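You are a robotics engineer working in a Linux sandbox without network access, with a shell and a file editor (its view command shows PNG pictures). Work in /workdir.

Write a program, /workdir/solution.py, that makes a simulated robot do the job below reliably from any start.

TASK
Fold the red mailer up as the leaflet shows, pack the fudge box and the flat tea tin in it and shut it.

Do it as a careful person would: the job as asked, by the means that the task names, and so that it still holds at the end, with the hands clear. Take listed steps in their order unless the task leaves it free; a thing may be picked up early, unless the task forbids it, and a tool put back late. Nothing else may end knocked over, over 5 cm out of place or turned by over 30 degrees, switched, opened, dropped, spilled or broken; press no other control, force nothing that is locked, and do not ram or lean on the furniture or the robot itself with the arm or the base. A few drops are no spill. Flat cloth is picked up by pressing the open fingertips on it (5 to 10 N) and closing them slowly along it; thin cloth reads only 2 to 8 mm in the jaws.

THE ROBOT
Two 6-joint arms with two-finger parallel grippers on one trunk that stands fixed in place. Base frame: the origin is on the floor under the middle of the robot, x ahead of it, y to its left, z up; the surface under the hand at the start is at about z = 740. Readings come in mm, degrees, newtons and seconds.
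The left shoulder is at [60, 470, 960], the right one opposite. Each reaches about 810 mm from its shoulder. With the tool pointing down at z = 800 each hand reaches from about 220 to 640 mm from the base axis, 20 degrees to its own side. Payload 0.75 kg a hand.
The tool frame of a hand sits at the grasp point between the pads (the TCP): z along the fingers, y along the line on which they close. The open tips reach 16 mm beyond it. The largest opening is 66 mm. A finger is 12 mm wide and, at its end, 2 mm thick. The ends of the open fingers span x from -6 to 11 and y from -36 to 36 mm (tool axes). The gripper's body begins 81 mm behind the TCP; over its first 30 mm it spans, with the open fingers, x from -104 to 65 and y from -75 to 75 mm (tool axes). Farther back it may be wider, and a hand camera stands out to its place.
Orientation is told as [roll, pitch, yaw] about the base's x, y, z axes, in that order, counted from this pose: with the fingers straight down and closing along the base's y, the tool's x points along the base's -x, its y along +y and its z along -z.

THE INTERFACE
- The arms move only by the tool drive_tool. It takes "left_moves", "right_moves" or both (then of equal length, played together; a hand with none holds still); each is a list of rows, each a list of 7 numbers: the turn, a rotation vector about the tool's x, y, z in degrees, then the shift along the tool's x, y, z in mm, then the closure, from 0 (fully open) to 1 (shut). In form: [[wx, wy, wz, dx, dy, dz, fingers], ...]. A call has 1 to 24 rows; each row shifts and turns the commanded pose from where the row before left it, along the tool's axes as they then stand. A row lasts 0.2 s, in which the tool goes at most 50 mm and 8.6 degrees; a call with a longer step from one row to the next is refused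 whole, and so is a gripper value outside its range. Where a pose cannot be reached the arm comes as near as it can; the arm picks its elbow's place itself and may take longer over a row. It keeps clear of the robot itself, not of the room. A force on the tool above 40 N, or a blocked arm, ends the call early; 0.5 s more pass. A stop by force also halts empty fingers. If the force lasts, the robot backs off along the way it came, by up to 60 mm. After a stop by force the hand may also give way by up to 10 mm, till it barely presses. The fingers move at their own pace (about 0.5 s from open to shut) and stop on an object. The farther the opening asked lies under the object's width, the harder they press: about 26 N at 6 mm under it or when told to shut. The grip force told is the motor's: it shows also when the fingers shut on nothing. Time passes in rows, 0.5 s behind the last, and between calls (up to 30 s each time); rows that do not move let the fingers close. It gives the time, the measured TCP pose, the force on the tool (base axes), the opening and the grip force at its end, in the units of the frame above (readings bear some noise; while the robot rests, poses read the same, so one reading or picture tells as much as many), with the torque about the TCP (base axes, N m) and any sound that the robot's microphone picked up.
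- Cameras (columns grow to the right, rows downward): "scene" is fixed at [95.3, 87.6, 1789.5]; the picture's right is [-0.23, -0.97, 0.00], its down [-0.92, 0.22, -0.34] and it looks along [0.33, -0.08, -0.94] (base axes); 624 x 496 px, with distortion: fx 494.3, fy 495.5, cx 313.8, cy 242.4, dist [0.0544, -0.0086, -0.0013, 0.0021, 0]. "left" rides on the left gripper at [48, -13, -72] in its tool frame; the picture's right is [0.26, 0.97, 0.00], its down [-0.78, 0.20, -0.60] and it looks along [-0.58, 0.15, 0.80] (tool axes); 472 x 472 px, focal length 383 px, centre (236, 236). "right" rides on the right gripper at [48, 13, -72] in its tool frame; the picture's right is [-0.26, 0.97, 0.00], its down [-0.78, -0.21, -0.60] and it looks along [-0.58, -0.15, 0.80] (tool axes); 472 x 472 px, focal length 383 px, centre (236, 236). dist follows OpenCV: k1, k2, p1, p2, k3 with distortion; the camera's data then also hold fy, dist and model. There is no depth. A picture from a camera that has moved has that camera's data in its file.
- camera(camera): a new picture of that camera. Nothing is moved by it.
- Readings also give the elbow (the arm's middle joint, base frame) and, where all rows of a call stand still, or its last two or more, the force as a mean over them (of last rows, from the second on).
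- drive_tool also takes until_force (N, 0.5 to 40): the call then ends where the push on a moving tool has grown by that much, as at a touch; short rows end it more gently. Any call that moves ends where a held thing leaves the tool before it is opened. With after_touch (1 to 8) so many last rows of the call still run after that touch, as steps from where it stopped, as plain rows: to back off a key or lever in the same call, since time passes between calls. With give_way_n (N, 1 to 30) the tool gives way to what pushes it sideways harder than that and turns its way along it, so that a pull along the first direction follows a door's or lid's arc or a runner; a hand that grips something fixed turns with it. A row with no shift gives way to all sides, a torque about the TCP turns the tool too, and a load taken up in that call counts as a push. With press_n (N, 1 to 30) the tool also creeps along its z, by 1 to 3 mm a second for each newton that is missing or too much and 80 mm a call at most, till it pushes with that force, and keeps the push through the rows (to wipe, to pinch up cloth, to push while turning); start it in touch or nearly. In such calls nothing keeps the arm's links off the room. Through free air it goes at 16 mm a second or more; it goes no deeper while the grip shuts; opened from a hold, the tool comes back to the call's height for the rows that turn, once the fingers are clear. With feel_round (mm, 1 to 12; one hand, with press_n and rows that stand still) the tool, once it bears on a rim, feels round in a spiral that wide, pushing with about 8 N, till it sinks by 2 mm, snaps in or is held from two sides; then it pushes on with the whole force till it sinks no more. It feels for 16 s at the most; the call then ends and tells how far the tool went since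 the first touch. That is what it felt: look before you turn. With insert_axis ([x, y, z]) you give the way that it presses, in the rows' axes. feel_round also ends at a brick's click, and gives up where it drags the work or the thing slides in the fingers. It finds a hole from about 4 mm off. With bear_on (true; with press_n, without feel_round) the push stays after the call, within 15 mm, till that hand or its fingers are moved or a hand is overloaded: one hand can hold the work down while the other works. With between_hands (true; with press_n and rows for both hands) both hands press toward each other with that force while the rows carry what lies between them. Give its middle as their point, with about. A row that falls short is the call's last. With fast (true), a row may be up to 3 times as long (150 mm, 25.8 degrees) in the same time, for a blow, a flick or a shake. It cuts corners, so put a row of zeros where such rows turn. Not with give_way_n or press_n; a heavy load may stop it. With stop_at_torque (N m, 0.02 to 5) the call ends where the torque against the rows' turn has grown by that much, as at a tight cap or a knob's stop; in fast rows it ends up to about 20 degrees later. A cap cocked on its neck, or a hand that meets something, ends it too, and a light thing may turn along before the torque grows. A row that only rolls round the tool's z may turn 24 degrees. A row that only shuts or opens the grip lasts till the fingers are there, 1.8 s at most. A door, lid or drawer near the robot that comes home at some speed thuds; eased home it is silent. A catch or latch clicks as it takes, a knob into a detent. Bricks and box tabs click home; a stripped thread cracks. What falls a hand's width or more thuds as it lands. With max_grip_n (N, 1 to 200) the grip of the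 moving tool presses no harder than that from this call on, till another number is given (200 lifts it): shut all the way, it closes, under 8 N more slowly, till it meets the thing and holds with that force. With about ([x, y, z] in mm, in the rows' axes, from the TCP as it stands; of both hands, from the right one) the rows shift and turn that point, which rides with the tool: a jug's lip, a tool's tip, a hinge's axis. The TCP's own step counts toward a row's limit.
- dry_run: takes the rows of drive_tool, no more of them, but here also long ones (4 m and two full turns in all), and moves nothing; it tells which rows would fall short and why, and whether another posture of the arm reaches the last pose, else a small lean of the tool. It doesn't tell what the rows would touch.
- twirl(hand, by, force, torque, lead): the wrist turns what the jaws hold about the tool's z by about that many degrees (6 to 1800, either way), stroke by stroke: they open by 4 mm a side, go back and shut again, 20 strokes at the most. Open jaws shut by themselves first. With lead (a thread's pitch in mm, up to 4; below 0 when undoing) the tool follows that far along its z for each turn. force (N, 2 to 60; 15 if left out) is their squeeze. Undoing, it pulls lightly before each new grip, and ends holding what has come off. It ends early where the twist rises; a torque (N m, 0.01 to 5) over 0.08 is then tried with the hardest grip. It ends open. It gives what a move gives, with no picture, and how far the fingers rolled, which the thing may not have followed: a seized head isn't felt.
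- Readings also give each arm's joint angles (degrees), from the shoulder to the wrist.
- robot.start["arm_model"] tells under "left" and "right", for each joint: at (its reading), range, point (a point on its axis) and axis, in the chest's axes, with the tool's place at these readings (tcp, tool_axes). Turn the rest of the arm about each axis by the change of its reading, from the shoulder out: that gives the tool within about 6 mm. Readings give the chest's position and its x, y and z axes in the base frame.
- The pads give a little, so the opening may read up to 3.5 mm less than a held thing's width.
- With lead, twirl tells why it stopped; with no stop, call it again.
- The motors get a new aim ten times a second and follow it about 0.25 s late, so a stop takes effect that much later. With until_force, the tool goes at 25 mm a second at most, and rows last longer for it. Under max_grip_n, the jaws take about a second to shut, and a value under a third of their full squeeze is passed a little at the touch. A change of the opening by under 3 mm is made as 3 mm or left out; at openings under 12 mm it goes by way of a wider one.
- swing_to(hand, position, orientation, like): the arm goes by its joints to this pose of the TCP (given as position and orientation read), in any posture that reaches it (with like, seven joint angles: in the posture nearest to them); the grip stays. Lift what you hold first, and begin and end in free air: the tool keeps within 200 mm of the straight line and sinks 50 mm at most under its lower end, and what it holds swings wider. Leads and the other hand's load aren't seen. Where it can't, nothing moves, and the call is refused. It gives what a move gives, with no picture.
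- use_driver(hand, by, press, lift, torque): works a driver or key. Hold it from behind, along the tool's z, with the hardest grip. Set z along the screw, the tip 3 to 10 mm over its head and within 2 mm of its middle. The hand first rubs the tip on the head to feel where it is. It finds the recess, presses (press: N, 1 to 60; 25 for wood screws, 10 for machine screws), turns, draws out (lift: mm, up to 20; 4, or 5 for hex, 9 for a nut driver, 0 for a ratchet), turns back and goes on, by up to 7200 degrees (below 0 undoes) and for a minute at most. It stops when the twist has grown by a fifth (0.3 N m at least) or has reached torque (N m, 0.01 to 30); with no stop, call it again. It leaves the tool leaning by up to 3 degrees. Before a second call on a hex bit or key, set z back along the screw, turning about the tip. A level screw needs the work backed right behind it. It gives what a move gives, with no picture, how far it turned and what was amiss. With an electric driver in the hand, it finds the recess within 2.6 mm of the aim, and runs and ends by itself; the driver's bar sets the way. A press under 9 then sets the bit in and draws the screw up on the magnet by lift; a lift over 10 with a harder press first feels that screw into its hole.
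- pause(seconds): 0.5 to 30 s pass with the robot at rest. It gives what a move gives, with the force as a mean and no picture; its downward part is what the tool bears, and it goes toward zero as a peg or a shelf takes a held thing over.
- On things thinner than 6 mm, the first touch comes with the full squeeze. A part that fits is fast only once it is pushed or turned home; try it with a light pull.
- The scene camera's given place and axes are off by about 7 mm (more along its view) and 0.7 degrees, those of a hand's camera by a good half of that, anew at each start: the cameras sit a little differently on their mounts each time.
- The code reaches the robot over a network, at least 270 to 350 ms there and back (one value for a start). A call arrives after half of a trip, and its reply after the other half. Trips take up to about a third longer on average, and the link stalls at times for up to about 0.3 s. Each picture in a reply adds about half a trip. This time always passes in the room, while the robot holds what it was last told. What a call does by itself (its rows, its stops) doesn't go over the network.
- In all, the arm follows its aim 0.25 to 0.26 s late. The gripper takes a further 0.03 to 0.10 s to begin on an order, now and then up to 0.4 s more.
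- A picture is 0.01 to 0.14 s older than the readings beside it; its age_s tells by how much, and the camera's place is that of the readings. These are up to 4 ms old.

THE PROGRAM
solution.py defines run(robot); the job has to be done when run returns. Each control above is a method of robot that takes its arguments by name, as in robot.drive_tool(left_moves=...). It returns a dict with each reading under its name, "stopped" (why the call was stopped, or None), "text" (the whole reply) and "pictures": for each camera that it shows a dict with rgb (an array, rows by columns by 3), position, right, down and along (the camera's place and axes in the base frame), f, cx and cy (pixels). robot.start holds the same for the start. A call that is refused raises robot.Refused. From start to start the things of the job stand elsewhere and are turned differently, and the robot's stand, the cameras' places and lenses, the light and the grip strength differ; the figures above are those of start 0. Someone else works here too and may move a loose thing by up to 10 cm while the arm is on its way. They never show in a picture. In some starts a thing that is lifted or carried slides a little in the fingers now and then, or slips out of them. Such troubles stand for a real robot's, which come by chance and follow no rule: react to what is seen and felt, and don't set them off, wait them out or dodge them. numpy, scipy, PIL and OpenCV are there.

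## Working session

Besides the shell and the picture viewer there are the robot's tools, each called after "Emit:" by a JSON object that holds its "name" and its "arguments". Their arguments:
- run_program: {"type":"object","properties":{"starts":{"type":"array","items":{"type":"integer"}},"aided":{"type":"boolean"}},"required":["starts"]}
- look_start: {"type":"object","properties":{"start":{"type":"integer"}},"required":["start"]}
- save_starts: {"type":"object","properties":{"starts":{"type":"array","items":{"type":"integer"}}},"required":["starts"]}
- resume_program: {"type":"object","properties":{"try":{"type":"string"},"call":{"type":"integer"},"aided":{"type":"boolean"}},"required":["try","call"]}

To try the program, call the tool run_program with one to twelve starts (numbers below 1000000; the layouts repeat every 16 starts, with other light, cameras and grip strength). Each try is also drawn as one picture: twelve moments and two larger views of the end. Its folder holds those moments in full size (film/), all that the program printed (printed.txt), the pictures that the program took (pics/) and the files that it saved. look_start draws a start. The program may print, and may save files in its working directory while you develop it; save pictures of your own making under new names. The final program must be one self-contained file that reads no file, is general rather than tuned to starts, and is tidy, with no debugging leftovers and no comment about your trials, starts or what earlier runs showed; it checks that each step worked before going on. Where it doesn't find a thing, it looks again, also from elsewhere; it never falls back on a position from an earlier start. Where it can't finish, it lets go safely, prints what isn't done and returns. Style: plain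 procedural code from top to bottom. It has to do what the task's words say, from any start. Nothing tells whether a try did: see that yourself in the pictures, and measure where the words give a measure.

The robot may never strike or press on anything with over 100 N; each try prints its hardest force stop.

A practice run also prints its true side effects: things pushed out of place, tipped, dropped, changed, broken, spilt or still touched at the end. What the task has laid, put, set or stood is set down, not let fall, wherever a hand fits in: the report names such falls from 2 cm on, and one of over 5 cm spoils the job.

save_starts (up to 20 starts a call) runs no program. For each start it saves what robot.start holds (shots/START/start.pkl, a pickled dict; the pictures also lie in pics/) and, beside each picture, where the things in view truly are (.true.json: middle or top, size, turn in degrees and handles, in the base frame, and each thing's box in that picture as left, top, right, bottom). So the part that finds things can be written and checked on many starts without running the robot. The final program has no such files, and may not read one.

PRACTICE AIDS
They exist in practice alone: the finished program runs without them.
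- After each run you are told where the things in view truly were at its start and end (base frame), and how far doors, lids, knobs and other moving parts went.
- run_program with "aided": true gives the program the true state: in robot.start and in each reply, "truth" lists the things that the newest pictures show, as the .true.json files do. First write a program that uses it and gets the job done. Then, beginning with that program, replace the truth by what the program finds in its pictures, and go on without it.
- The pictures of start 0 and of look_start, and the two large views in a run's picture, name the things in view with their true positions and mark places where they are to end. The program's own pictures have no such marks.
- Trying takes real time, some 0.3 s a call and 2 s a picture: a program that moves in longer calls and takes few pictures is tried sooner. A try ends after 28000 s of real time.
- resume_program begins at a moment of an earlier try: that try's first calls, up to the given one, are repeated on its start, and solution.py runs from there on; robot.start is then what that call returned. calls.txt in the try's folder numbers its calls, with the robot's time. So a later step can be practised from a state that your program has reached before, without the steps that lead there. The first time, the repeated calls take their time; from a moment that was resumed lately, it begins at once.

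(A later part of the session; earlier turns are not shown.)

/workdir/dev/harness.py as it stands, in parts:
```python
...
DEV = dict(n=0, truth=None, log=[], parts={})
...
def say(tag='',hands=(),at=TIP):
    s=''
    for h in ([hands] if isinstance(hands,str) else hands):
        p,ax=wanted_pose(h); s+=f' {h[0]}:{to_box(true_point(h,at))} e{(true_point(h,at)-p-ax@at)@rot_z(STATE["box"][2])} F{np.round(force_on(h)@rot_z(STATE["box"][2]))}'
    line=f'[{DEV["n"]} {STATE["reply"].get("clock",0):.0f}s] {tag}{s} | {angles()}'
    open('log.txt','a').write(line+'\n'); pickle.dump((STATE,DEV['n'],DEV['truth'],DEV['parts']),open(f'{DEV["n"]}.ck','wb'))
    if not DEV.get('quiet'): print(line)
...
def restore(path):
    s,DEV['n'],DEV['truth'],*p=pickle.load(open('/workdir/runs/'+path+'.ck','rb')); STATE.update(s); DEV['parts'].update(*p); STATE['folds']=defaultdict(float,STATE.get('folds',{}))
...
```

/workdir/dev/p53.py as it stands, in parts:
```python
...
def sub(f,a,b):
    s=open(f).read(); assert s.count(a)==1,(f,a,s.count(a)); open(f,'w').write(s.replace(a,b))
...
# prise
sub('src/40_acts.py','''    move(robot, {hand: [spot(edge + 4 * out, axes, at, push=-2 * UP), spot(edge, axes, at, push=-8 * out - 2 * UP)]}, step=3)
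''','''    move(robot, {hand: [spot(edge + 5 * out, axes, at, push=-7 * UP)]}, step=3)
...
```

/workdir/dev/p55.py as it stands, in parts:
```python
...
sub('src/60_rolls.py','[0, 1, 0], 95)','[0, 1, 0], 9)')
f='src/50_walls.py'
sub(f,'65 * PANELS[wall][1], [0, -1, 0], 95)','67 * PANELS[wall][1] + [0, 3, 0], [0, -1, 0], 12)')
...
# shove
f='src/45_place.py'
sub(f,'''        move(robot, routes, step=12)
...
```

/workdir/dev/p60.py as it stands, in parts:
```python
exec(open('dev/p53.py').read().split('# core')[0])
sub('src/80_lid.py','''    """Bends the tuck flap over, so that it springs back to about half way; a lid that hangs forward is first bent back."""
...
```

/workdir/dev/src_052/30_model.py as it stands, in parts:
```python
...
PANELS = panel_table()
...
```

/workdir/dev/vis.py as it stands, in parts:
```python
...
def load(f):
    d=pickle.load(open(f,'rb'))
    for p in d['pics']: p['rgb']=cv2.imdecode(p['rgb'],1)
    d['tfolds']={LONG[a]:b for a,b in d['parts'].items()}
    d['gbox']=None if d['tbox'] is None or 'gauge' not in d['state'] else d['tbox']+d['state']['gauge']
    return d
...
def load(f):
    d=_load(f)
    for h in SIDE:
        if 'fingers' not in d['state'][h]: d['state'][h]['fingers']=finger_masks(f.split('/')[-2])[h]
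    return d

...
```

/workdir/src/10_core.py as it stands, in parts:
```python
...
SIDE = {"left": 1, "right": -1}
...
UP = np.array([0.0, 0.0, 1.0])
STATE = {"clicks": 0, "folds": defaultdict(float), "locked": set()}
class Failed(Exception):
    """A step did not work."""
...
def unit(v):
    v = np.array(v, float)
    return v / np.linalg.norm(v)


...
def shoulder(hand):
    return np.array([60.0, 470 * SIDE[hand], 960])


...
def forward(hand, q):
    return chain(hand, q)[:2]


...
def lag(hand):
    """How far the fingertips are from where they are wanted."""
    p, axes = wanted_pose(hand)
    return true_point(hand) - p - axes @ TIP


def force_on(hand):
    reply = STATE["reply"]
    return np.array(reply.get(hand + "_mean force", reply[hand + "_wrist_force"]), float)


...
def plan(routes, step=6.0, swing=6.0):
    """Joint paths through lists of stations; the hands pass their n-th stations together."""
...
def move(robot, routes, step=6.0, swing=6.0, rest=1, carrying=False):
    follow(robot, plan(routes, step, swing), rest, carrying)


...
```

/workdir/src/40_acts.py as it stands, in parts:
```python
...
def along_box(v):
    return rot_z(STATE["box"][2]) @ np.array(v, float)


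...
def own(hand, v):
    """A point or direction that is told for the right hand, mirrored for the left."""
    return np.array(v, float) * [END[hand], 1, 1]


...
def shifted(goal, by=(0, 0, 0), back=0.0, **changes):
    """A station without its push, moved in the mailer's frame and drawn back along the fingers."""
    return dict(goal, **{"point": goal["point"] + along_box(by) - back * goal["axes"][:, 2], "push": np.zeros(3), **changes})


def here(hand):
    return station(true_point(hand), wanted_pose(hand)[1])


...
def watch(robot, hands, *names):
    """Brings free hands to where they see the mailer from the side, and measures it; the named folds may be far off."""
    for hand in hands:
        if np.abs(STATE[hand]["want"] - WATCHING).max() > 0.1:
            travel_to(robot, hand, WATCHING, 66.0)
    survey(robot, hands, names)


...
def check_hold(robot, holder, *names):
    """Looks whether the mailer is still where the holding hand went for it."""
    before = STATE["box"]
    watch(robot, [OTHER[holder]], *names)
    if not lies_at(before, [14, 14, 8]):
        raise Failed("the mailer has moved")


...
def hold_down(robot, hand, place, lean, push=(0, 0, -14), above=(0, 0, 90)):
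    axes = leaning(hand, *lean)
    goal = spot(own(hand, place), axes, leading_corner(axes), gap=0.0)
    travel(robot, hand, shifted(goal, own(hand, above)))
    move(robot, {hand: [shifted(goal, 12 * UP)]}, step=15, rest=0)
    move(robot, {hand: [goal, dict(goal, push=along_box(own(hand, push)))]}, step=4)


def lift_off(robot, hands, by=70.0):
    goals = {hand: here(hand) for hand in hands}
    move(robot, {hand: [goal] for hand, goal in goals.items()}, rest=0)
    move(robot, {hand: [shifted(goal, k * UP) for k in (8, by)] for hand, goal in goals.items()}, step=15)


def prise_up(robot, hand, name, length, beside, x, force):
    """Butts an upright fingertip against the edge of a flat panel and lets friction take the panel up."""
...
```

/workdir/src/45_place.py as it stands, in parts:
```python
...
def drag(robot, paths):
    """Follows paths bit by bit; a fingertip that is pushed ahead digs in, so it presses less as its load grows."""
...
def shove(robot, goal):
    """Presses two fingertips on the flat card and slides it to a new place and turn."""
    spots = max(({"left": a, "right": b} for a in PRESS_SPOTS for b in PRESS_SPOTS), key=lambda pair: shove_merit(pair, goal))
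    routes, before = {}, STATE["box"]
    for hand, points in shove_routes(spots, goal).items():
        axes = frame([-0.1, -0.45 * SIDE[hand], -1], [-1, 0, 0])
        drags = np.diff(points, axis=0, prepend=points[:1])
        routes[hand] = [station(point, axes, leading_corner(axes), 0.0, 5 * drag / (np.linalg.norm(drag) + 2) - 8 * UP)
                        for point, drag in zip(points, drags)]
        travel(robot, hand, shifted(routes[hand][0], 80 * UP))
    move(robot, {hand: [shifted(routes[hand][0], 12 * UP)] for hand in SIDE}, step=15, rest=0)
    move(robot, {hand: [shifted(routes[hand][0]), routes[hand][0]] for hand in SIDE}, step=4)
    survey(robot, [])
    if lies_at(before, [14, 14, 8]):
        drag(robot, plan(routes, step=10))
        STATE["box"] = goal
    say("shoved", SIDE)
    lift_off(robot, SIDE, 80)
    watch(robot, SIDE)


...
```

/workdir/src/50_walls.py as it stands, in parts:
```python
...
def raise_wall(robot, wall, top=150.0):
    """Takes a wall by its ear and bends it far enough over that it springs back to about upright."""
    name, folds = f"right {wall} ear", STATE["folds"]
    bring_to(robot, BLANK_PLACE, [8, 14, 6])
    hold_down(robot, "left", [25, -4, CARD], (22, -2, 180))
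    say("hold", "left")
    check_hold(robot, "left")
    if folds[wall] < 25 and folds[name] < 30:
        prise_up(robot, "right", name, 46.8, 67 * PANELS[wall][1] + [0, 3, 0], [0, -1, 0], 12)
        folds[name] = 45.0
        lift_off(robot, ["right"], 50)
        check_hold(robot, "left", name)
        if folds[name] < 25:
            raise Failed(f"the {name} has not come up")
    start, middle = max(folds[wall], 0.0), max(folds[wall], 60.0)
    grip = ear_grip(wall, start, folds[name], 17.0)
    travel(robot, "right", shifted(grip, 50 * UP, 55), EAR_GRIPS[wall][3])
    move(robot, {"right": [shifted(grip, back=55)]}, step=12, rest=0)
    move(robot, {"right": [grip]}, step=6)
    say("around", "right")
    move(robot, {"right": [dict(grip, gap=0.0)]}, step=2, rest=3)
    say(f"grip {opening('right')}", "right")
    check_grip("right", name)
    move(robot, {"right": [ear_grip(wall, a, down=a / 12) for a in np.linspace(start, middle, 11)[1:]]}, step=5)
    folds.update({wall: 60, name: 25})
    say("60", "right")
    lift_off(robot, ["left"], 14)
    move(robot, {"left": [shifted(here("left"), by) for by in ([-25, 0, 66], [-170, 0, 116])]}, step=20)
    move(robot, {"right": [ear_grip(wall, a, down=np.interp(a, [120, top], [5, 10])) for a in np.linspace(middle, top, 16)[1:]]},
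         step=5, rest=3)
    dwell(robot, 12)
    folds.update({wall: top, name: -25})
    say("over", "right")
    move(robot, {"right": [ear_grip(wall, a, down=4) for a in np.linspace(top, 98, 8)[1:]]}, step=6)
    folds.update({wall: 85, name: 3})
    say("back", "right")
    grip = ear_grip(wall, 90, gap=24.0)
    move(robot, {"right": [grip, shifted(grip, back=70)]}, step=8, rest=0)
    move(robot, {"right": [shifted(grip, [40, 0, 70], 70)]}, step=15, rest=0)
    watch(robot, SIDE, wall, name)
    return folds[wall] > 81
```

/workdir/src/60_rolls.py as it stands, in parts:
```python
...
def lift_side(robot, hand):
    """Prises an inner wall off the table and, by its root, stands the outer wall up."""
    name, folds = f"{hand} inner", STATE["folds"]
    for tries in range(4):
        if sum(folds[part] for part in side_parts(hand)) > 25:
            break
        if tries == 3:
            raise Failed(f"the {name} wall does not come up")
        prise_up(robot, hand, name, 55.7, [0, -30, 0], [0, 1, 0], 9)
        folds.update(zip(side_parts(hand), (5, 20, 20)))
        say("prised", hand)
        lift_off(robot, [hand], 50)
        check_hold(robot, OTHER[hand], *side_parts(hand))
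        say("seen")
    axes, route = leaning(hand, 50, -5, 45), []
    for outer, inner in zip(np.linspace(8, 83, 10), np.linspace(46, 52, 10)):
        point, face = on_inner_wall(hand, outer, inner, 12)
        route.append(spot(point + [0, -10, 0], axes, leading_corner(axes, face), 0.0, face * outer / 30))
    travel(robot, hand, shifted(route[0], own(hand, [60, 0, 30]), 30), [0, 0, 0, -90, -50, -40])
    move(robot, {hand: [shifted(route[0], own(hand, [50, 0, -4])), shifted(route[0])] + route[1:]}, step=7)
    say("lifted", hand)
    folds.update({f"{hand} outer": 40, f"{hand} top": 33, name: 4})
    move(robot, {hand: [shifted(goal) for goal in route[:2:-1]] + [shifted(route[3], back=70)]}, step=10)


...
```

```bash
cd /workdir; for s in 16 17 18 19 21 26 28 30 31; do echo "== $s"; grep -E '\*\*.*(top 760|top 777)' runs/060_start$s/log.txt | tail -2 | cut -c1-140;  grep -E '!!|AGAIN' runs/060_start$s/log.txt | cut -c1-150; done
```

```text
== 16
   ** 555 fudge scene top 760.0 0.56 [386.5  -8.1 268.4] [383.0, -7.0, 751.0] -91.0
   ** 555 flat  scene top 777.0 0.85 [382.6  -5.7 449.1] [382.0, -11.0, 768.0] 88.0
   !! 104 stopped in row 2 (right hand): the force on the tool passed its limit at 40 N (the readings are from after the stop); the commanded pose is 
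[104 247s] AGAIN standing the front wall up a move was stopped (stopped in row 2 (right hand): the force on the tool passed its limit at 40 N (the rea
   !! 449 stopped in row 3 (left hand): the held thing left the tool; the commanded pose is now the measured one
== 17
   ** 487 fudge scene top 760.0 0.60 [391.4  -3.4  90.3] [378.0, -3.0, 751.0] 91.0
   ** 487 flat  scene top 777.0 0.79 [384.9  -1.  270.7] [379.0, -3.0, 768.0] -90.0
   !! 115 stopped in row 5 (right hand): the force on the tool passed its limit at 40 N (the readings are from after the stop); the commanded pose is 
[115 297s] AGAIN standing the front wall up a move was stopped (stopped in row 5 (right hand): the force on the tool passed its limit at 40 N (the rea
== 18
   ** 472 fudge scene top 760.0 0.56 [379.    4.7 273.1] [374.0, 4.0, 751.0] 94.0
   ** 472 flat  scene top 777.0 0.86 [375.4   2.6  93.4] [375.0, 1.0, 768.0] -87.0
   !! 315 stopped in row 3 (right hand): the held thing left the tool; the commanded pose is now the measured one
   !! 374 stopped in row 3 (left hand): the held thing left the tool; the commanded pose is now the measured one
   !! 550 stopped in row 9 (left hand): the held thing left the tool; the commanded pose is now the measured one
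== 19
   ** 479 fudge scene top 760.0 0.61 [381.3  -5.9 270.5] [374.0, -5.0, 751.0] 90.0
   ** 479 flat  scene top 777.0 0.89 [377.5  -2.8 270.7] [373.0, -2.0, 768.0] -89.0
== 21
   ** 452 fudge scene top 760.0 0.56 [394.4  -4.4 270.8] [389.0, -4.0, 751.0] 91.0
   ** 452 flat  scene top 777.0 0.84 [387.7  -5.5 271.3] [388.0, -6.0, 768.0] -89.0
== 26
   ** 498 fudge scene top 760.0 0.51 [401.   -0.2 267.3] [391.0, 1.0, 751.0] -92.0
   ** 498 flat  scene top 777.0 0.78 [391.7  -4.9 447. ] [393.0, -6.0, 768.0] 87.0
   !! 66 stopped in row 2 (right hand): the force on the tool passed its limit at 40 N (the readings are from after the stop); the commanded pose is n
[66 174s] AGAIN standing the front wall up a move was stopped (stopped in row 2 (right hand): the force on the tool passed its limit at 40 N (the read
== 28
   ** 481 fudge scene top 760.0 0.56 [392.4  -0.  272.6] [390.0, 2.0, 751.0] 94.0
   ** 481 flat  scene top 777.0 0.82 [386.2  -1.6 452.4] [391.0, -1.0, 768.0] 93.0
[113 264s] AGAIN standing the front wall up the right front ear has not come up | Rfe=23 box 340 11 741 yaw -76 tilt 0
== 30
   ** 441 fudge scene top 760.0 0.55 [391.5  -1.8 273.1] [385.0, 0.0, 751.0] 93.0
   ** 441 flat  scene top 777.0 0.84 [385.8  -1.6 272.5] [385.0, 0.0, 768.0] -87.0
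== 31
   ** 538 fudge scene top 760.0 0.58 [393.3  -2.4 269.3] [388.0, -2.0, 751.0] -90.0
   ** 538 flat  scene top 777.0 0.83 [387.2  -0.3  89.2] [391.0, -3.0, 768.0] -91.0
[143 361s] AGAIN standing the front wall up None | F=79 Rfe=14 Rtop=10 box 372 23 742 yaw -98 tilt 0
[336 975s] AGAIN rolling the right side wall in the right inner wall does not go down | B=84 F=89 Lbe=84 Lfe=88 Rbe=85 Rfe=88 Rin=2 Rout=69 Rtop=57 bo
```

View /workdir/runs/060_start31/film.png

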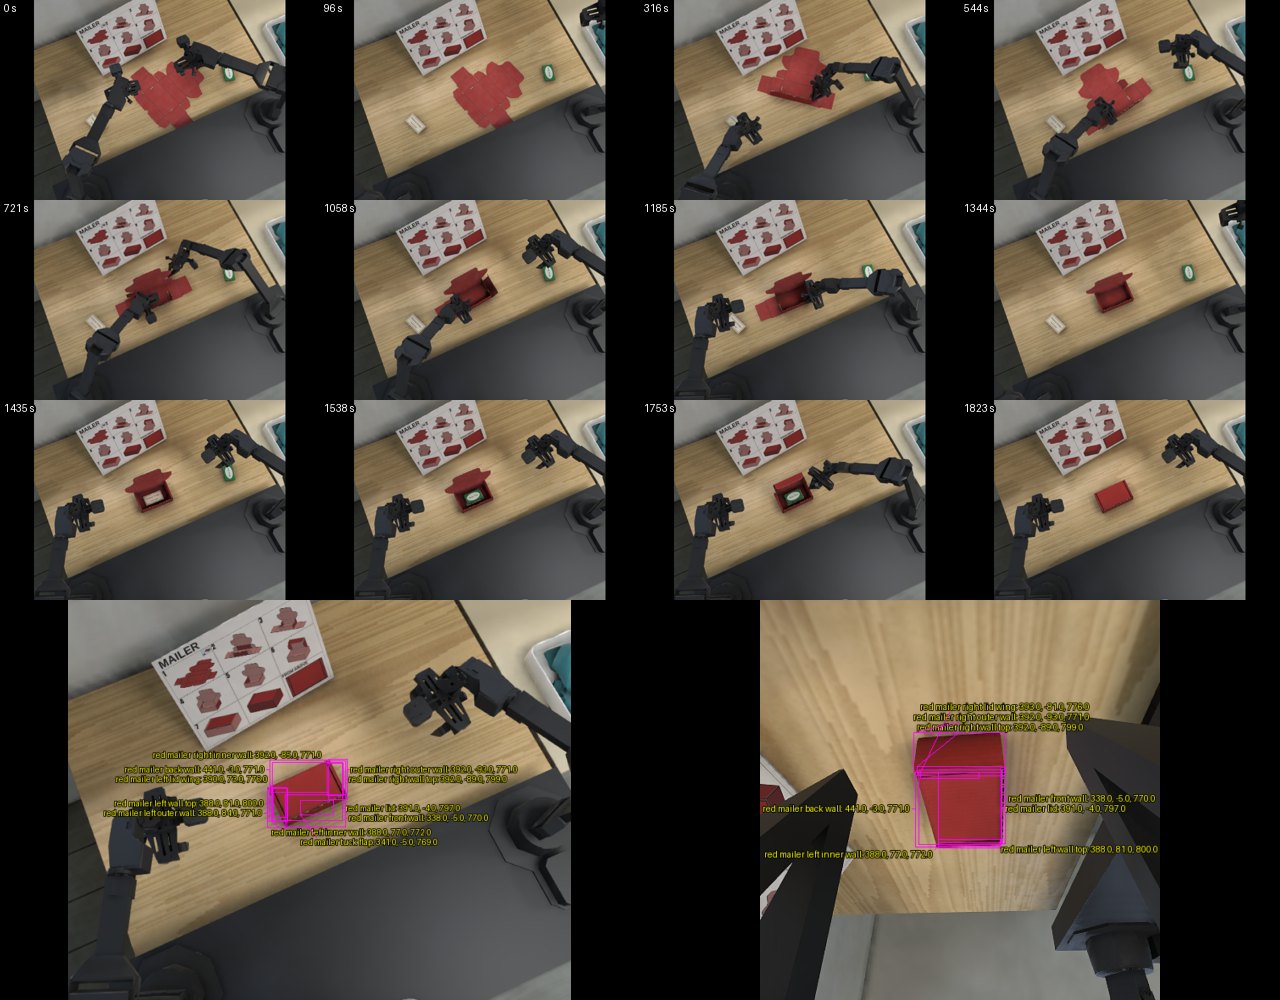

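```bash
cd /workdir; for s in 16 17 26; do echo "== $s"; grep -B7 -A1 -m1 -E '!!' runs/060_start$s/log.txt | cut -c1-190; done; echo; grep -B9 -A8 -m1 AGAIN runs/060_start28/log.txt | cut -c1-190
```

```text
== 16
[84 197s] drag 0.0 0.0 l:[166.4  21.4   4.1] e[5.4 1.7 0.3] F[-1. -4.  2.] r:[-75.7  23.1   4.9] e[-2.2  1.   1.1] F[ 1.  7. 11.] |  box 389 63 742 yaw -173 tilt 0
[84 197s] shoved l:[ 40.4 -84.6   4.1] e[ 3.  -4.8  0.3] F[-4.  1.  2.] r:[-18.3 150.3   4.9] e[0.4 2.4 1.1] F[ 7.  1. 11.] |  box 389 63 742 yaw -173 tilt 0
   ~~ 93 agree 0.81 box [ 387.9   69.2 -171.8] err [-0.8  0.1  0.3] 
   ~~ 100 agree 0.83 box [ 388.    69.7 -171.7] err [-1.5 -0.5  0.4] 
[101 243s] drag 0.0 0.0 l:[-53.6 -27.2   4. ] e[ 1.4 -3.2  0.2] F[-4.  2.  5.] r:[ 65.2 183.    4.7] e[0.3 1.7 0.9] F[-6. -3.  6.] |  box 382 61 741 yaw -172 tilt 0
[102 244s] drag 0.0 0.0 l:[-35.6 -22.3   4.3] e[ 4.1 -3.2  0.5] F[-6. -0.  8.] r:[ 83.1 189.1   4.6] e[2.8 3.  0.8] F[-5. -1.  8.] |  box 367 54 741 yaw -172 tilt 0
[103 245s] drag 0.0 0.0 l:[-28.5 -29.5   4.1] e[ 3.8 -4.   0.3] F[-6.  2.  8.] r:[ 67.8 190.9   4.6] e[ 2.3 -0.2  0.8] F[ 9. -0. 15.] |  box 366 55 741 yaw -168 tilt 0
   !! 104 stopped in row 2 (right hand): the force on the tool passed its limit at 40 N (the readings are from after the stop); the commanded pose is now the me
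[104 247s] AGAIN standing the front wall up a move was stopped (stopped in row 2 (right hand): the force on the tool passed its limit at 40 N (the readings are from after the stop); the comm
== 17
   ~~ 92 agree 0.87 box [339.5  15.5 -80.3] err [0.1 0.2 0.3] 
[96 249s] hold l:[-20.1  -7.1   6.1] e[ 0.2 -3.2  1.2] F[-3. -1. 27.] |  box 335 14 741 yaw -81 tilt 0
   ~~ 98 agree 0.86 box [339.7  15.2 -80.3] err [-0.2 -0.1  0.2] 
[102 263s] table r:[140.6 -66.9   0.4] e[ 3.8 -2.9  0.4] F[ 8. -6. 18.] |  box 335 14 741 yaw -81 tilt 0
[103 265s] edge r:[129.7 -66.4   0.5] e[-2.1 -2.4  0.5] F[15. -7.  5.] |  box 335 14 741 yaw -81 tilt 0
[104 268s] top r:[ 88.5 -68.8  40.3] e[ 8.7 -4.3 -8.4] F[ 2. -3.  0.] | Rfe=26 box 335 14 741 yaw -81 tilt 0
   ~~ 111 agree 0.88 box [339.9  15.4 -80.3] err [-0.   0.1  0.2] Rfe=27(26)
   !! 115 stopped in row 5 (right hand): the force on the tool passed its limit at 40 N (the readings are from after the stop); the commanded pose is now the me
[115 297s] AGAIN standing the front wall up a move was stopped (stopped in row 5 (right hand): the force on the tool passed its limit at 40 N (the readings are from after the stop); the comm
== 26
[51 129s] DONE moving the fudge box aside |  box 366 -89 741 yaw -137 tilt 0
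   ** 52 flat  scene top 757.0 0.93 [ 266.5 -402.8  288.4] [267.0, -403.0, 748.0] 108.0
[52 129s] DONE moving the flat tea tin aside |  box 366 -89 741 yaw -137 tilt 0
   ~~ 57 agree 0.85 box [ 364.8  -88.7 -136.8] err [0. 0. 0.] 
[57 146s] DONE measuring the flat mailer |  box 366 -89 741 yaw -137 tilt 0
   ~~ 64 agree 0.90 box [ 365.4  -88.3 -136.9] err [ 0.2  0.2 -0.2] 
[65 172s] drag 0.0 2.4 l:[-65.9 -37.2   4.4] e[ 1.6 -0.4  0.6] F[2. 6. 7.] r:[116.7   7.    4.2] e[3.  2.3 0.4] F[ 8.  6. 18.] |  box 365 -81 741 yaw -136 tilt 0
   !! 66 stopped in row 2 (right hand): the force on the tool passed its limit at 40 N (the readings are from after the stop); the commanded pose is now the me
[66 174s] AGAIN standing the front wall up a move was stopped (stopped in row 2 (right hand): the force on the tool passed its limit at 40 N (the readings are from after the stop); the comma

[85 195s] drag 0.0 0.4 l:[-121.8   -6.6    4.2] e[-2.  -2.   0.4] F[0. 5. 6.] r:[114.7   8.1   3.7] e[ 1.4 -2.3 -0.1] F[ 2. -7. 12.] |  box 340 11 741 yaw -77 tilt 0
[85 195s] shoved l:[-119.3   10.8    4.2] e[-2.1 -1.9  0.4] F[1. 5. 6.] r:[117.6  10.9   3.7] e[ 1.3 -2.4 -0.1] F[ 2. -7. 12.] |  box 340 11 741 yaw -77 tilt 0
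   ~~ 94 agree 0.87 box [334.9   9.8 -76.9] err [ 0.5  0.2 -0.2] 
[98 232s] hold l:[-20.9  -4.9   5.4] e[-0.6 -1.   0.5] F[ 3.  1. 18.] |  box 340 11 741 yaw -76 tilt 0
   ~~ 100 agree 0.85 box [335.   10.1 -76.9] err [ 0.6  0.5 -0.2] 
[104 245s] table r:[140.9 -68.1   0.4] e[ 4.1 -4.1  0.4] F[ 6. -7. 18.] |  box 340 11 741 yaw -76 tilt 0
[105 247s] edge r:[130.3 -68.2   0.6] e[-1.5 -4.2  0.6] F[13. -5.  2.] |  box 340 11 741 yaw -76 tilt 0
[106 250s] top r:[ 89.4 -70.7  41.3] e[ 8.9 -6.3 -7.3] F[ 2. -2.  0.] | Rfe=23 box 340 11 741 yaw -76 tilt 0
   ~~ 113 agree 0.88 box [334.8  10.8 -77. ] err [ 0.5  0.9 -0.2] Rfe=24(23)
[113 264s] AGAIN standing the front wall up the right front ear has not come up | Rfe=23 box 340 11 741 yaw -76 tilt 0
   ~~ 123 agree 0.89 box [333.9  11.6 -77.1] err [ 0.5 -0.1  0.5] 
[127 305s] hold l:[-21.4  -5.9   5.2] e[-1.1 -2.   0.4] F[-1. -1. 28.] | Rfe=23 box 339 12 741 yaw -77 tilt 0
   ~~ 129 agree 0.87 box [334.   11.9 -77.1] err [0.6 1.1 0.5] 
[133 318s] table r:[141.7 -69.5   0.3] e[ 4.9 -5.5  0.3] F[ 4. -5. 15.] | Rfe=15 box 339 12 741 yaw -77 tilt 0
[134 320s] edge r:[122.  -68.6   4.4] e[-9.8 -4.6  4.4] F[ 4. -2.  2.] | Rfe=29 box 339 12 741 yaw -77 tilt 0
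[135 324s] top r:[ 86.5 -69.1  40.6] e[ 8.5 -4.8 -8. ] F[ 4. -3.  1.] | Rfe=89 box 339 12 741 yaw -77 tilt 0
   ~~ 142 agree 0.90 box [334.1  11.9 -77. ] err [0.7 1.  0.5] Rfe=46(45)
[146 351s] around r:[ 95.8 -96.5   9.2] e[ 3.2 -3.  -0.2] F[ 2. -1.  2.] | Rfe=45 box 339 12 741 yaw -77 tilt 0
```

```bash
cd /workdir; awk '/DONE measuring/,/DONE standing the front/' runs/060_start31/log.txt | grep -v drag | cut -c1-200; echo; awk '/DONE folding the left ears/,/DONE rolling the right/' runs/060_start31/log.txt | cut -c1-230
```

```text
[45 110s] DONE measuring the flat mailer |  box 369 -40 741 yaw -163 tilt 0
   ~~ 52 agree 0.79 box [ 364.6  -38.  -162.8] err [-0.1 -0.1  0.1] 
[66 152s] shoved l:[-29.2 -89.1   4.6] e[ 3.6 -8.   0.8] F[0. 2. 0.] r:[ 55.2 133.8   3.8] e[ 0.3  1.3 -0. ] F[ 7. -3. 11.] |  box 364 45 742 yaw -129 tilt 0
   ~~ 75 agree 0.81 box [ 361.1   47.6 -128.9] err [ 0.5  0.7 -0. ] 
   ~~ 82 agree 0.83 box [ 361.4   48.2 -128.9] err [ 0.3 -0.1  0. ] 
[93 211s] shoved l:[-120.7    9.2    3.6] e[-3.5 -3.5 -0.2] F[2. 5. 5.] r:[115.5  14.    3.6] e[-0.7  0.7 -0.2] F[ 1. -8. 14.] |  box 342 15 741 yaw -81 tilt 0
   ~~ 102 agree 0.84 box [337.6  17.1 -80.7] err [0.5 0.7 0.2] 
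[106 250s] hold l:[-22.   -5.9   4.8] e[-1.6 -2.  -0.1] F[-0.  2. 22.] |  box 342 14 741 yaw -81 tilt 0
   ~~ 108 agree 0.86 box [337.6  16.  -80.5] err [0.1 0.2 0.3] 
[112 264s] table r:[139.7 -66.6   0.4] e[ 2.9 -2.6  0.4] F[ 8. -6. 17.] |  box 342 14 741 yaw -81 tilt 0
[113 265s] edge r:[131.  -65.8   0.6] e[-0.8 -1.8  0.6] F[18. -7.  5.] |  box 342 14 741 yaw -81 tilt 0
[114 269s] top r:[ 83.6 -66.1  48.4] e[ 2.5 -2.4  0.5] F[ 3. -4. 10.] | Rfe=93 box 342 14 741 yaw -81 tilt 0
   ~~ 121 agree 0.90 box [337.7  16.3 -80.5] err [0.2 0.2 0.3] Rfe=47(46)
[125 298s] around r:[ 93.3 -93.6   8.8] e[ 0.9 -0.2 -1.1] F[ 2. -1.  1.] | Rfe=46 box 342 14 741 yaw -81 tilt 0
[126 300s] grip 1.6 r:[ 92.2 -93.7   8.6] e[-0.3 -0.2 -1.2] F[ 2. -3.  5.] | Rfe=47 box 342 14 741 yaw -81 tilt 0
[127 304s] 60 r:[ 95.8 -73.5  37. ] e[ 0.8 -5.  -3.2] F[-1. -1.  1.] | F=54 Rfe=27 box 340 13 741 yaw -81 tilt 0
[133 332s] over r:[ 97.  -16.8  27.1] e[2.4 1.  0. ] F[ 6. -7. 24.] | F=136 Lfe=-2 box 427 -17 742 yaw -129 tilt 0
[134 336s] back r:[ 92.8 -49.4  51. ] e[-3.2 -3.2  7.8] F[ 0. -2. 12.] | F=108 Rin=3 Rtop=29 box 363 16 819 yaw -99 tilt 32
   ~~ 143 agree 0.82 box [368.5  25.9 -98.6] err [ 0.6  0.6 -0.5] F=80(79) Rfe=13(14) Rtop=0(10)
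[143 361s] AGAIN standing the front wall up None | F=79 Rfe=14 Rtop=10 box 372 23 742 yaw -98 tilt 0
[147 383s] grip r:[ 34.2 -59.   40.6] e[ 2.2 -0.5 -1.3] F[-0. -0.  5.] | F=80 Rfe=14 Rtop=10 box 372 23 741 yaw -99 tilt 0
[149 390s] carried r:[ 33.3 -58.3 109.8] e[ 1.3  0.2 -2.1] F[-1. -0. -3.] | F=79 Rfe=14 Rtop=10 box 337 6 742 yaw -78 tilt 0
   ~~ 154 agree 0.86 box [333.3   8.9 -78. ] err [ 0.8  0.9 -0. ] Rtop=1(10)
[158 420s] hold l:[-23.3  -7.5   4.8] e[-2.9 -3.6 -0.1] F[-5. -2. 29.] | F=79 Rfe=14 box 337 5 741 yaw -78 tilt 0
   ~~ 160 agree 0.85 box [333.6   7.1 -77.8] err [0.4 0.1 0.1] 
[164 435s] around r:[ 95.3 -57.4  42.1] e[-0.3 -1.2 -1.3] F[ 1. -2.  2.] | F=79 Rfe=14 Rtop=10 box 337 5 741 yaw -78 tilt 0
[165 438s] grip 1.6 r:[ 94.3 -56.6  42.1] e[-1.3 -0.5 -1.2] F[ 2. -2.  3.] | F=79 Rfe=15 Rtop=10 box 337 5 741 yaw -78 tilt 0
[166 441s] 60 r:[ 94.6 -58.5  41.8] e[-1.3 -1.2 -1.4] F[-6.  6.  0.] | F=78 Rfe=8 Rtop=10 box 337 5 741 yaw -78 tilt 0
[171 466s] over r:[ 93.8 -19.2  27.3] e[-0.8 -1.4  0.2] F[ 2. -4. 17.] | F=146 Lfe=-25 Rfe=-26 Rout=2 Rtop=10 box 347 6 744 yaw -83 tilt 2
[172 470s] back r:[ 96.8 -47.7  41.3] e[ 0.9 -1.4 -1.9] F[-1.  4.  1.] | F=98 Lfe=-11 Rtop=10 box 341 2 742 yaw -80 tilt 1
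   ~~ 181 agree 0.80 box [337.3   4.4 -80.5] err [ 0.5  0.5 -0.5] F=87 Lfe=-6(-11) Rfe=-1(-1) Rtop=1(10)
[181 496s] DONE standing the front wall up | Lfe=-11 Rtop=10 box 341 2 742 yaw -80 tilt 0

[287 834s] DONE folding the left ears in | Lbe=84 Lfe=89 Rbe=85 Rfe=88 Rtop=10 box 389 -5 741 yaw -91 tilt 0
[291 850s] straight l:[-87.8  16.7  30.4] e[-1.6  0.7  0.7] F[ 4.  3. 18.] | B=93 F=75 Lbe=87 Lfe=89 Rbe=85 Rfe=88 box 393 -4 743 yaw -87 tilt 1
   ~~ 298 agree 0.88 box [389.9  -1.8 -87.7] err [ 1.3  0.3 -0.8] B=85 Rtop=1(10)
[302 883s] hold l:[-41.9 -51.8  39.1] e[ 0.1 -0.3 -2.4] F[ 1. -2. 12.] | B=84 F=89 Lbe=84 Lfe=89 Rbe=85 Rfe=88 box 393 -5 742 yaw -88 tilt 0
   ~~ 304 agree 0.91 box [389.5  -3.1 -88. ] err [ 0.8  0.1 -0. ] 
[307 894s] table r:[216.7 -34.9   0.5] e[ 3.1 -4.9  0.3] F[  8. -10.  19.] | B=84 F=89 Lbe=84 Lfe=89 Rbe=85 Rfe=88 Rtop=7 box 393 -5 742 yaw -88 tilt 0
[308 896s] edge r:[207.2 -32.7   0.6] e[-1.4 -2.7  0.6] F[11. -6.  6.] | B=84 F=89 Lbe=84 Lfe=89 Rbe=85 Rfe=88 Rtop=7 box 393 -5 742 yaw -88 tilt 0
[309 901s] top r:[147.4 -33.   57.5] e[ 7.5 -3.  -8. ] F[ 4. -2.  2.] | B=84 F=89 Lbe=84 Lfe=89 Rbe=85 Rfe=88 Rin=11 Rout=6 Rtop=74 box 394 -4 742 yaw -87 tilt 0
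[310 903s] prised r:[117.6 -30.3  82.4] e[ 2.5 -0.3 -1.9] F[ 0.  1. -2.] | B=84 F=89 Lbe=84 Lfe=89 Rbe=85 Rfe=88 Rin=8 Rout=18 Rtop=69 box 394 -4 742 yaw -87 tilt 0
   ~~ 315 agree 0.90 box [390.3  -1.6 -87.4] err [ 0.8  0.7 -0.4] Rout=5(3) Rtop=17 Rin=18
[315 912s] seen | B=84 F=89 Lbe=84 Lfe=89 Rbe=85 Rfe=88 Rout=3 box 394 -4 742 yaw -87 tilt 0
[320 934s] lifted r:[ 84.2 -10.7  72.8] e[ 1.  -1.1 -2.1] F[ 3. -1.  2.] | B=84 F=89 Lbe=84 Lfe=89 Rbe=85 Rfe=88 Rin=8 Rout=60 Rtop=88 box 394 -4 742 yaw -87 tilt 0
   ~~ 326 agree 0.85 box [390.4  -1.7 -87.2] err [ 1.   0.5 -0.3] Rout=30(28) Rtop=38 Rin=8
[328 959s] at r:[136.6 -24.4  52.8] e[ 0.6 -0.4 -0.2] F[ 3. -2.  3.] | B=84 F=89 Lbe=84 Lfe=89 Rbe=85 Rfe=88 Rin=3 Rout=33 Rtop=67 box 394 -4 741 yaw -87 tilt 0
[329 962s] roll 2 gap 16.8 r:[114.4 -24.4  66.1] e[ 0.9 -0.4  0.1] F[ 3. -2.  2.] | B=84 F=89 Lbe=84 Lfe=89 Rbe=85 Rfe=88 Rin=3 Rout=55 Rtop=66 box 394 -4 742 yaw -87 tilt 0
[330 964s] roll 3 gap 16.8 r:[ 98.  -24.1  70.8] e[ 1.  -0.1  0.3] F[ 4. -2.  2.] | B=84 F=89 Lbe=84 Lfe=89 Rbe=85 Rfe=88 Rin=3 Rout=68 Rtop=65 box 394 -4 742 yaw -87 tilt 0
[331 966s] roll 4 gap 16.8 r:[ 83.3 -24.5  72.2] e[-0.7 -0.5  1.2] F[ 3. -2.  2.] | B=83 F=89 Lbe=84 Lfe=89 Rbe=87 Rfe=88 Rin=3 Rout=78 Rtop=65 box 394 -4 742 yaw -87 tilt 0
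[332 967s] roll 5 gap 16.8 r:[ 74.4 -24.6  70.7] e[-3.1 -0.6  4.2] F[ 4. -0. 10.] | B=83 F=89 Lbe=84 Lfe=89 Rbe=89 Rfe=89 Rout=86 Rtop=67 box 394 -4 741 yaw -87 tilt 0
[333 969s] roll 6 gap 16.4 r:[ 69.4 -24.7  70.3] e[-5.1 -0.7 10.3] F[ 4. -4. 17.] | B=83 F=89 Lbe=84 Lfe=89 Rbe=90 Rfe=90 Rout=90 Rtop=75 box 394 -4 741 yaw -87 tilt 0
[334 970s] roll 7 gap 16.0 r:[ 69.1 -24.2  69.4] e[-5.4 -0.2 15.4] F[ 6. -5. 27.] | B=83 F=89 Lbe=84 Lfe=89 Rbe=91 Rfe=93 Rout=91 Rtop=86 box 394 -4 741 yaw -87 tilt 0
[335 972s] roll 8 gap 16.4 r:[ 67.9 -24.1  67.7] e[-6.6 -1.7 20.7] F[ 10. -13.  29.] | B=84 F=89 Lbe=84 Lfe=89 Rbe=92 Rfe=95 Rout=91 Rtop=88 box 394 -4 741 yaw -87 tilt 0
[336 975s] AGAIN rolling the right side wall in the right inner wall does not go down | B=84 F=89 Lbe=84 Lfe=88 Rbe=85 Rfe=88 Rin=2 Rout=69 Rtop=57 box 394 -4 742 yaw -87 tilt 0
   ~~ 348 agree 0.89 box [389.3   3.2 -88. ] err [ 0.7  1.  -0.1] Rtop=25(50) Rin=25(2)
[352 1025s] straight l:[-87.   15.5  28. ] e[-0.8 -0.5 -1.7] F[ 4.  4. 16.] | B=93 F=86 Lbe=87 Lfe=88 Rbe=88 Rfe=88 box 396 1 743 yaw -85 tilt 1
   ~~ 359 agree 0.85 box [392.5   3.8 -85.2] err [ 0.6  0.8 -0.3] B=85 Rtop=25(50) Rin=25(1)
[363 1057s] hold l:[-41.2 -53.6  38.2] e[ 0.8 -2.1 -3.3] F[-0. -2. 16.] | B=84 F=89 Lbe=84 Lfe=88 Rbe=85 Rfe=88 Rout=49 box 394 1 742 yaw -84 tilt 0
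   ~~ 365 agree 0.78 box [391.3   3.5 -84.4] err [ 1.1  0.5 -0.4] 
[367 1068s] at r:[136.3 -25.3  53.6] e[ 0.3 -1.3  0.6] F[ 2. -3.  0.] | B=84 F=89 Lbe=84 Lfe=88 Rbe=85 Rfe=88 Rout=49 Rtop=50 box 394 1 742 yaw -85 tilt 0
[368 1070s] roll 2 gap 17.6 r:[114.1 -24.1  66.2] e[ 0.6 -0.1  0.2] F[ 2. -1.  0.] | B=84 F=89 Lbe=84 Lfe=88 Rbe=85 Rfe=88 Rout=62 Rtop=50 box 394 1 742 yaw -85 tilt 0
[369 1072s] roll 3 gap 17.6 r:[ 98.2 -23.9  70.4] e[ 1.2  0.1 -0.1] F[ 2. -3.  1.] | B=84 F=89 Lbe=84 Lfe=88 Rbe=87 Rfe=88 Rout=75 Rtop=50 box 394 1 742 yaw -85 tilt 0
[370 1074s] roll 4 gap 17.6 r:[ 83.8 -24.5  71.4] e[-0.2 -0.5  0.4] F[ 3. -2.  1.] | B=84 F=89 Lbe=84 Lfe=88 Rbe=89 Rfe=89 Rout=86 Rtop=50 box 394 1 742 yaw -85 tilt 0
[371 1076s] roll 5 gap 18.0 r:[ 76.1 -25.7  64.3] e[-1.4 -1.7 -2.2] F[ 2. -0.  4.] | B=84 F=89 Lbe=84 Lfe=88 Rbe=89 Rfe=89 Rin=3 Rout=88 Rtop=77 box 394 1 742 yaw -85 tilt 0
[372 1077s] roll 6 gap 18.0 r:[ 74.2 -26.   59.3] e[-0.3 -2.  -0.7] F[ 3. -0.  7.] | B=84 F=89 Lbe=84 Lfe=88 Rbe=91 Rfe=90 Rin=6 Rout=90 Rtop=92 box 394 1 741 yaw -85 tilt 0
[373 1079s] roll 7 gap 18.8 r:[ 75.8 -27.4  50.9] e[ 1.3 -3.4 -3.1] F[-2.  1.  6.] | B=85 F=89 Lbe=84 Lfe=88 Rbe=89 Rfe=89 Rin=45 Rout=88 Rtop=96 box 394 1 741 yaw -85 tilt 0
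[374 1081s] roll 8 gap 17.2 r:[ 75.  -27.2  40.6] e[ 0.5 -4.7 -6.4] F[-0. -2.  3.] | B=86 F=89 Lbe=84 Lfe=88 Rbe=90 Rfe=89 Rin=63 Rout=89 Rtop=97 box 394 1 741 yaw -85 tilt 0
[375 1083s] roll 9 gap 23.2 r:[ 68.6 -20.4  32.1] e[-0.4 -2.9 -0.9] F[ 2. -3.  2.] | B=86 F=89 Lbe=84 Lfe=88 Rbe=89 Rfe=89 Rin=57 Rout=89 Rtop=97 box 394 1 741 yaw -85 tilt 0
[376 1085s] roll 10 gap 24.0 r:[ 66.3 -12.1  19.6] e[ 1.3 -0.5  3.6] F[ 6. -5.  6.] | B=86 F=89 Lbe=84 Lfe=88 Rbe=89 Rfe=89 Rin=62 Rout=89 Rtop=98 box 395 1 741 yaw -85 tilt 0
[377 1087s] roll 11 gap 8.4 r:[ 85.8 -10.8  21.1] e[1.3 0.8 5.1] F[-0. -0.  3.] | B=86 F=89 Lbe=84 Lfe=88 Rbe=90 Rfe=90 Rin=110 Rout=90 Rtop=70 box 395 1 741 yaw -84 tilt 0
[378 1089s] shut 8.4 r:[ 85.9 -10.8  21.2] e[1.4 0.8 5.2] F[-2.  1. -0.] | B=86 F=89 Lbe=84 Lfe=88 Rbe=90 Rfe=90 Rin=110 Rout=90 Rtop=70 box 395 1 742 yaw -84 tilt 0
[379 1090s] light 8.4 19.0 r:[ 85.9 -10.8  21.2] e[1.4 0.8 5.2] F[-2.  2. -1.] | B=86 F=89 Lbe=84 Lfe=88 Rbe=90 Rfe=90 Rin=110 Rout=90 Rtop=70 box 395 1 742 yaw -84 tilt 0
[380 1092s] slide 8.4 19.8 r:[ 85.7 -10.5  20.9] e[1.2 0.4 6.9] F[  8. -10.  19.] | B=86 F=89 Lbe=84 Lfe=88 Rbe=90 Rfe=90 Rin=110 Rout=90 Rtop=70 box 395 1 741 yaw -84 tilt 0
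[381 1094s] slide 8.4 19.6 r:[ 85.2 -10.   19.9] e[ 0.7 -0.2  8.9] F[ 7. -9. 24.] | B=86 F=89 Lbe=84 Lfe=88 Rbe=90 Rfe=90 Rin=103 Rout=90 Rtop=78 box 395 1 741 yaw -84 tilt 0
   ## 382 {'heard': 'click'}
[382 1095s] slide 8.4 19.8 r:[85.  -9.8 19.2] e[ 0.5 -0.7 10.2] F[  9. -11.  30.] | B=87 F=89 Lbe=84 Lfe=88 Rbe=90 Rfe=90 Rin=98 Rout=90 Rtop=82 box 395 1 741 yaw -84 tilt 0
[385 1102s] above r:[84.6 -6.1 72.4] e[ 3.6 -0.1  0.4] F[-0. -0.  1.] | B=88 F=89 Lbe=84 Lfe=88 Rbe=89 Rfe=89 Rin=95 Rout=90 Rtop=84 box 395 1 742 yaw -84 tilt 0
[386 1105s] pressed r:[84.4 -5.9 61.6] e[ 3.4  0.1 -0.4] F[-2.  0. 17.] | B=88 F=89 Lbe=84 Lfe=88 Rbe=89 Rfe=89 Rin=84 Rout=90 Rtop=95 box 395 1 741 yaw -84 tilt 0
[387 1108s] rolled r:[ 82.7  -6.2 121.2] e[ 1.7 -0.2 -0.8] F[-0.  0. -2.] | F=89 Lbe=84 Lfe=88 Rbe=89 Rfe=89 Rin=84 Rout=90 Rtop=95 box 396 1 742 yaw -84 tilt 0
   ~~ 395 agree 0.85 box [392.6   4.4 -84.1] err [ 1.1  1.1 -0.2] Rout=90(90) Rtop=92(95) Rin=88(84)
[395 1129s] DONE rolling the right side wall in | Lbe=84 Lfe=88 Rfe=89 Rin=84 Rout=90 Rtop=95 box 396 1 742 yaw -84 tilt 0
```

```bash
cd /workdir; for s in 16 18; do echo "== $s"; grep -B1 -A1 -E 'held thing' runs/060_start$s/log.txt | cut -c1-150; done
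cat > dev/dragfit.py <<'EOF'
import sys,glob,re,pickle,os
sys.path.insert(0,'/workdir'); import solution as S, numpy as np
rows=[]
for d in sorted(glob.glob('runs/060_start*')):
    prev=None
    for l in open(d+'/log.txt'):
        m=re.match(r'\[(\d+) \d+s\] drag (\S+) (\S+)',l)
        if not m: prev=None; continue
        st=pickle.load(open(f'{d}/{m.group(1)}.ck','rb'))[0]; S.STATE.update(st)
        cur={h:S.forward(h,st[h]['want'])[0] for h in S.SIDE}
        if prev:
            for h,e in zip(S.SIDE,m.groups()[1:]):
                v=(cur[h]-prev[h])[:2]; r=S.unit((cur[h]-S.shoulder(h))[:2])
                if np.linalg.norm(v)>5: rows.append((int(d[-2:]),S.SIDE[h],v@r/np.linalg.norm(v),np.linalg.norm((cur[h]-S.shoulder(h))[:2]),float(e),st[h]['way'][1],st[h]['way'][2],np.linalg.norm(S.force_on(h)),S.force_on(h)[2],S.lag(h)[2]))
        prev=cur
R=np.array(rows); print(len(R))
for side in (1,-1):
  for lo in np.arange(-1,1,0.25):
    k=(R[:,1]==side)&(R[:,2]>=lo)&(R[:,2]<lo+.25)
    if k.any(): print(side,f'{lo:.2f} n={k.sum()} reach {R[k,3].mean():.0f} eased {R[k,4].mean():.1f} way {R[k,5].mean():.1f} |F| {R[k,7].mean():.0f} max {R[k,7].max():.0f} Fz {R[k,8].mean():.0f} lagz {R[k,9].mean():.1f} max {R[k,9].max():.1f}')
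EOF
python3 dev/dragfit.py
```

```text
== 16
[448 1229s] roll 7 gap 18.0 l:[-75.4 -26.8  50.3] e[-0.9 -2.8 -3.7] F[2. 3. 6.] | B=89 F=90 Lbe=89 Lfe=89 Lin=66 Lout=88 Ltop=83 Rbe=89 Rin=85 Rout=90
   !! 449 stopped in row 3 (left hand): the held thing left the tool; the commanded pose is now the measured one
[450 1232s] roll 8 gap 18.0 l:[-74.7 -27.2  42.6] e[-0.2 -4.8 -4.4] F[ 4. -2. -2.] | B=89 F=90 Lbe=89 Lfe=89 Lin=72 Lout=89 Ltop=88 Rbe=89 Rin=85 Rout
== 18
[314 893s] roll 7 gap 18.4 r:[ 74.  -26.7  50.9] e[-0.5 -2.7 -3.1] F[-2.  2.  6.] | B=83 F=89 Lbe=86 Lfe=89 Rbe=89 Rfe=89 Rin=61 Rout=90 Rtop=88 box 3
   !! 315 stopped in row 3 (right hand): the held thing left the tool; the commanded pose is now the measured one
[316 897s] roll 8 gap 17.9 r:[ 73.3 -27.7  42.4] e[-1.2 -5.2 -4.6] F[-5. -0. -2.] | B=83 F=87 Lbe=86 Lfe=89 Rbe=89 Rfe=89 Rin=70 Rout=89 Rtop=90 box 3
--
[373 1052s] roll 6 gap 19.2 l:[-75.3 -26.   53.5] e[-0.8 -2.  -6.5] F[-3. -1.  2.] | B=89 F=90 Lbe=89 Lfe=89 Lin=48 Lout=87 Ltop=86 Rbe=89 Rin=86 Rout
   !! 374 stopped in row 3 (left hand): the held thing left the tool; the commanded pose is now the measured one
[375 1055s] roll 7 gap 18.2 l:[-74.7 -26.6  50. ] e[-0.2 -2.6 -4. ] F[4. 1. 0.] | B=89 F=90 Lbe=89 Lfe=89 Lin=53 Lout=88 Ltop=92 Rbe=89 Rin=86 Rout=90
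--
[549 1549s] shut (10, 84, -12) 38 38.4 l:[-16.1   6.9 155.6] e[-2.1 -1.3 -1.6] F[2. 4. 3.] | B=91 F=90 LID=8 Lin=86 Ltop=93 Lwing=86 Rfe=90 Rin=87 Rou
   !! 550 stopped in row 9 (left hand): the held thing left the tool; the commanded pose is now the measured one
[551 1553s] shut (24, 98, -6) 32 31.4 l:[-15.9 -14.  131.3] e[-1.9 -2.4 -6.6] F[-3. -3.  6.] | B=91 F=90 LID=26 Lin=86 Ltop=93 Lwing=86 Rfe=90 Rin=87 
289
1 -1.00 n=34 reach 480 eased 0.0 way -1.0 |F| 11 max 15 Fz 8 lagz -0.0 max 0.6
1 -0.75 n=26 reach 455 eased 0.0 way -1.0 |F| 10 max 13 Fz 8 lagz 0.1 max 0.9
1 -0.50 n=38 reach 435 eased 0.0 way -1.0 |F| 11 max 17 Fz 8 lagz 0.2 max 1.1
1 -0.25 n=11 reach 438 eased 0.0 way -1.0 |F| 10 max 14 Fz 7 lagz 0.5 max 1.0
1 0.00 n=12 reach 445 eased 0.0 way -0.7 |F| 9 max 20 Fz 7 lagz 0.5 max 1.2
1 0.25 n=5 reach 458 eased 0.5 way 1.0 |F| 22 max 24 Fz 19 lagz 0.4 max 0.9
1 0.50 n=7 reach 430 eased 0.2 way 1.0 |F| 17 max 21 Fz 14 lagz -0.2 max -0.0
1 0.75 n=12 reach 514 eased 0.0 way 1.0 |F| 15 max 16 Fz 12 lagz -0.2 max -0.1
-1 -1.00 n=17 reach 494 eased 0.0 way -0.9 |F| 11 max 19 Fz 9 lagz 0.8 max 2.0
-1 -0.75 n=10 reach 485 eased 0.0 way -1.0 |F| 10 max 11 Fz 8 lagz 1.0 max 2.1
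-1 -0.50 n=12 reach 485 eased 0.2 way -1.0 |F| 10 max 12 Fz 7 lagz 1.3 max 2.1
-1 -0.25 n=12 reach 463 eased 0.0 way -0.4 |F| 12 max 22 Fz 10 lagz 0.7 max 1.7
-1 0.00 n=11 reach 460 eased 0.4 way 1.0 |F| 20 max 23 Fz 17 lagz 0.4 max 1.0
-1 0.25 n=24 reach 464 eased 0.5 way 1.0 |F| 18 max 22 Fz 16 lagz 0.2 max 1.0
-1 0.50 n=36 reach 473 eased 0.7 way 1.0 |F| 18 max 23 Fz 15 lagz 0.3 max 1.0
-1 0.75 n=22 reach 499 eased 1.0 way 1.0 |F| 16 max 19 Fz 13 lagz 0.6 max 1.3
```

```bash
cd /workdir; cat > dev/p61.py <<'EOF'
exec(open('dev/p53.py').read().split('# core')[0])
sub('src/45_place.py','''        drag(robot, plan(routes, step=10))
        STATE["box"] = goal
''','''        paths = plan(routes, step=10)
        try:
            drag(robot, paths)
            STATE["box"] = goal
        except Failed:
            print("The flat mailer has stuck on its way.")
''')
sub('src/50_walls.py','''    if folds[wall] < 25 and folds[name] < 30:
        prise_up(robot, "right", name, 46.8, 67 * PANELS[wall][1] + [0, 3, 0], [0, -1, 0], 12)
        folds[name] = 45.0
        lift_off(robot, ["right"], 50)
        check_hold(robot, "left", name)
        if folds[name] < 25:
            raise Failed(f"the {name} has not come up")
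''','''    for tries in range(4):
        if folds[wall] > 25 or folds[name] > 35:
            break
        if tries == 3:
            raise Failed(f"the {name} does not come up")
        prise_up(robot, "right", name, 46.8, 67 * PANELS[wall][1] + [0, 3, 0], [0, -1, 0], 12)
        folds[name] = 45.0
        lift_off(robot, ["right"], 50)
        check_hold(robot, "left", name)
''')
sub('src/50_walls.py','''    move(robot, {"left": [shifted(here("left"), by) for by in ([-25, 0, 66], [-170, 0, 116])]}, step=20)
''','''    outside = shifted(hold, [-160, 0, 0])
    move(robot, {"left": [shifted(outside, 14 * UP)]}, step=20, rest=0)
    move(robot, {"left": [outside, dict(outside, push=-9 * UP)]}, step=4)
    say("outside", "left")
''')
sub('src/50_walls.py','''    hold_down(robot, "left", [25''','''    hold = hold_down(robot, "left", [25''')
sub('src/50_walls.py','''    watch(robot, SIDE, wall, name)''','''    lift_off(robot, ["left"])
    watch(robot, SIDE, wall, name)''')
sub('src/50_walls.py','say("over", "right")','say("over", SIDE)')
sub('src/40_acts.py','''push=along_box(own(hand, push)))]}, step=4)
''','''push=along_box(own(hand, push)))]}, step=4)
    return goal
''')
EOF
python3 dev/p61.py && cat > dev/e.py <<'EOF'
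def main(robot):
    DEV['terse']=1
    restore('060_start31/93'); DEV['quiet']=1
    lift_off(robot, SIDE, 80); watch(robot, SIDE); DEV['quiet']=0
    print(raise_wall(robot,'front')); print(raise_wall(robot,'back'))
EOF
dev/b.sh dev/e.py
```

```text
built
```

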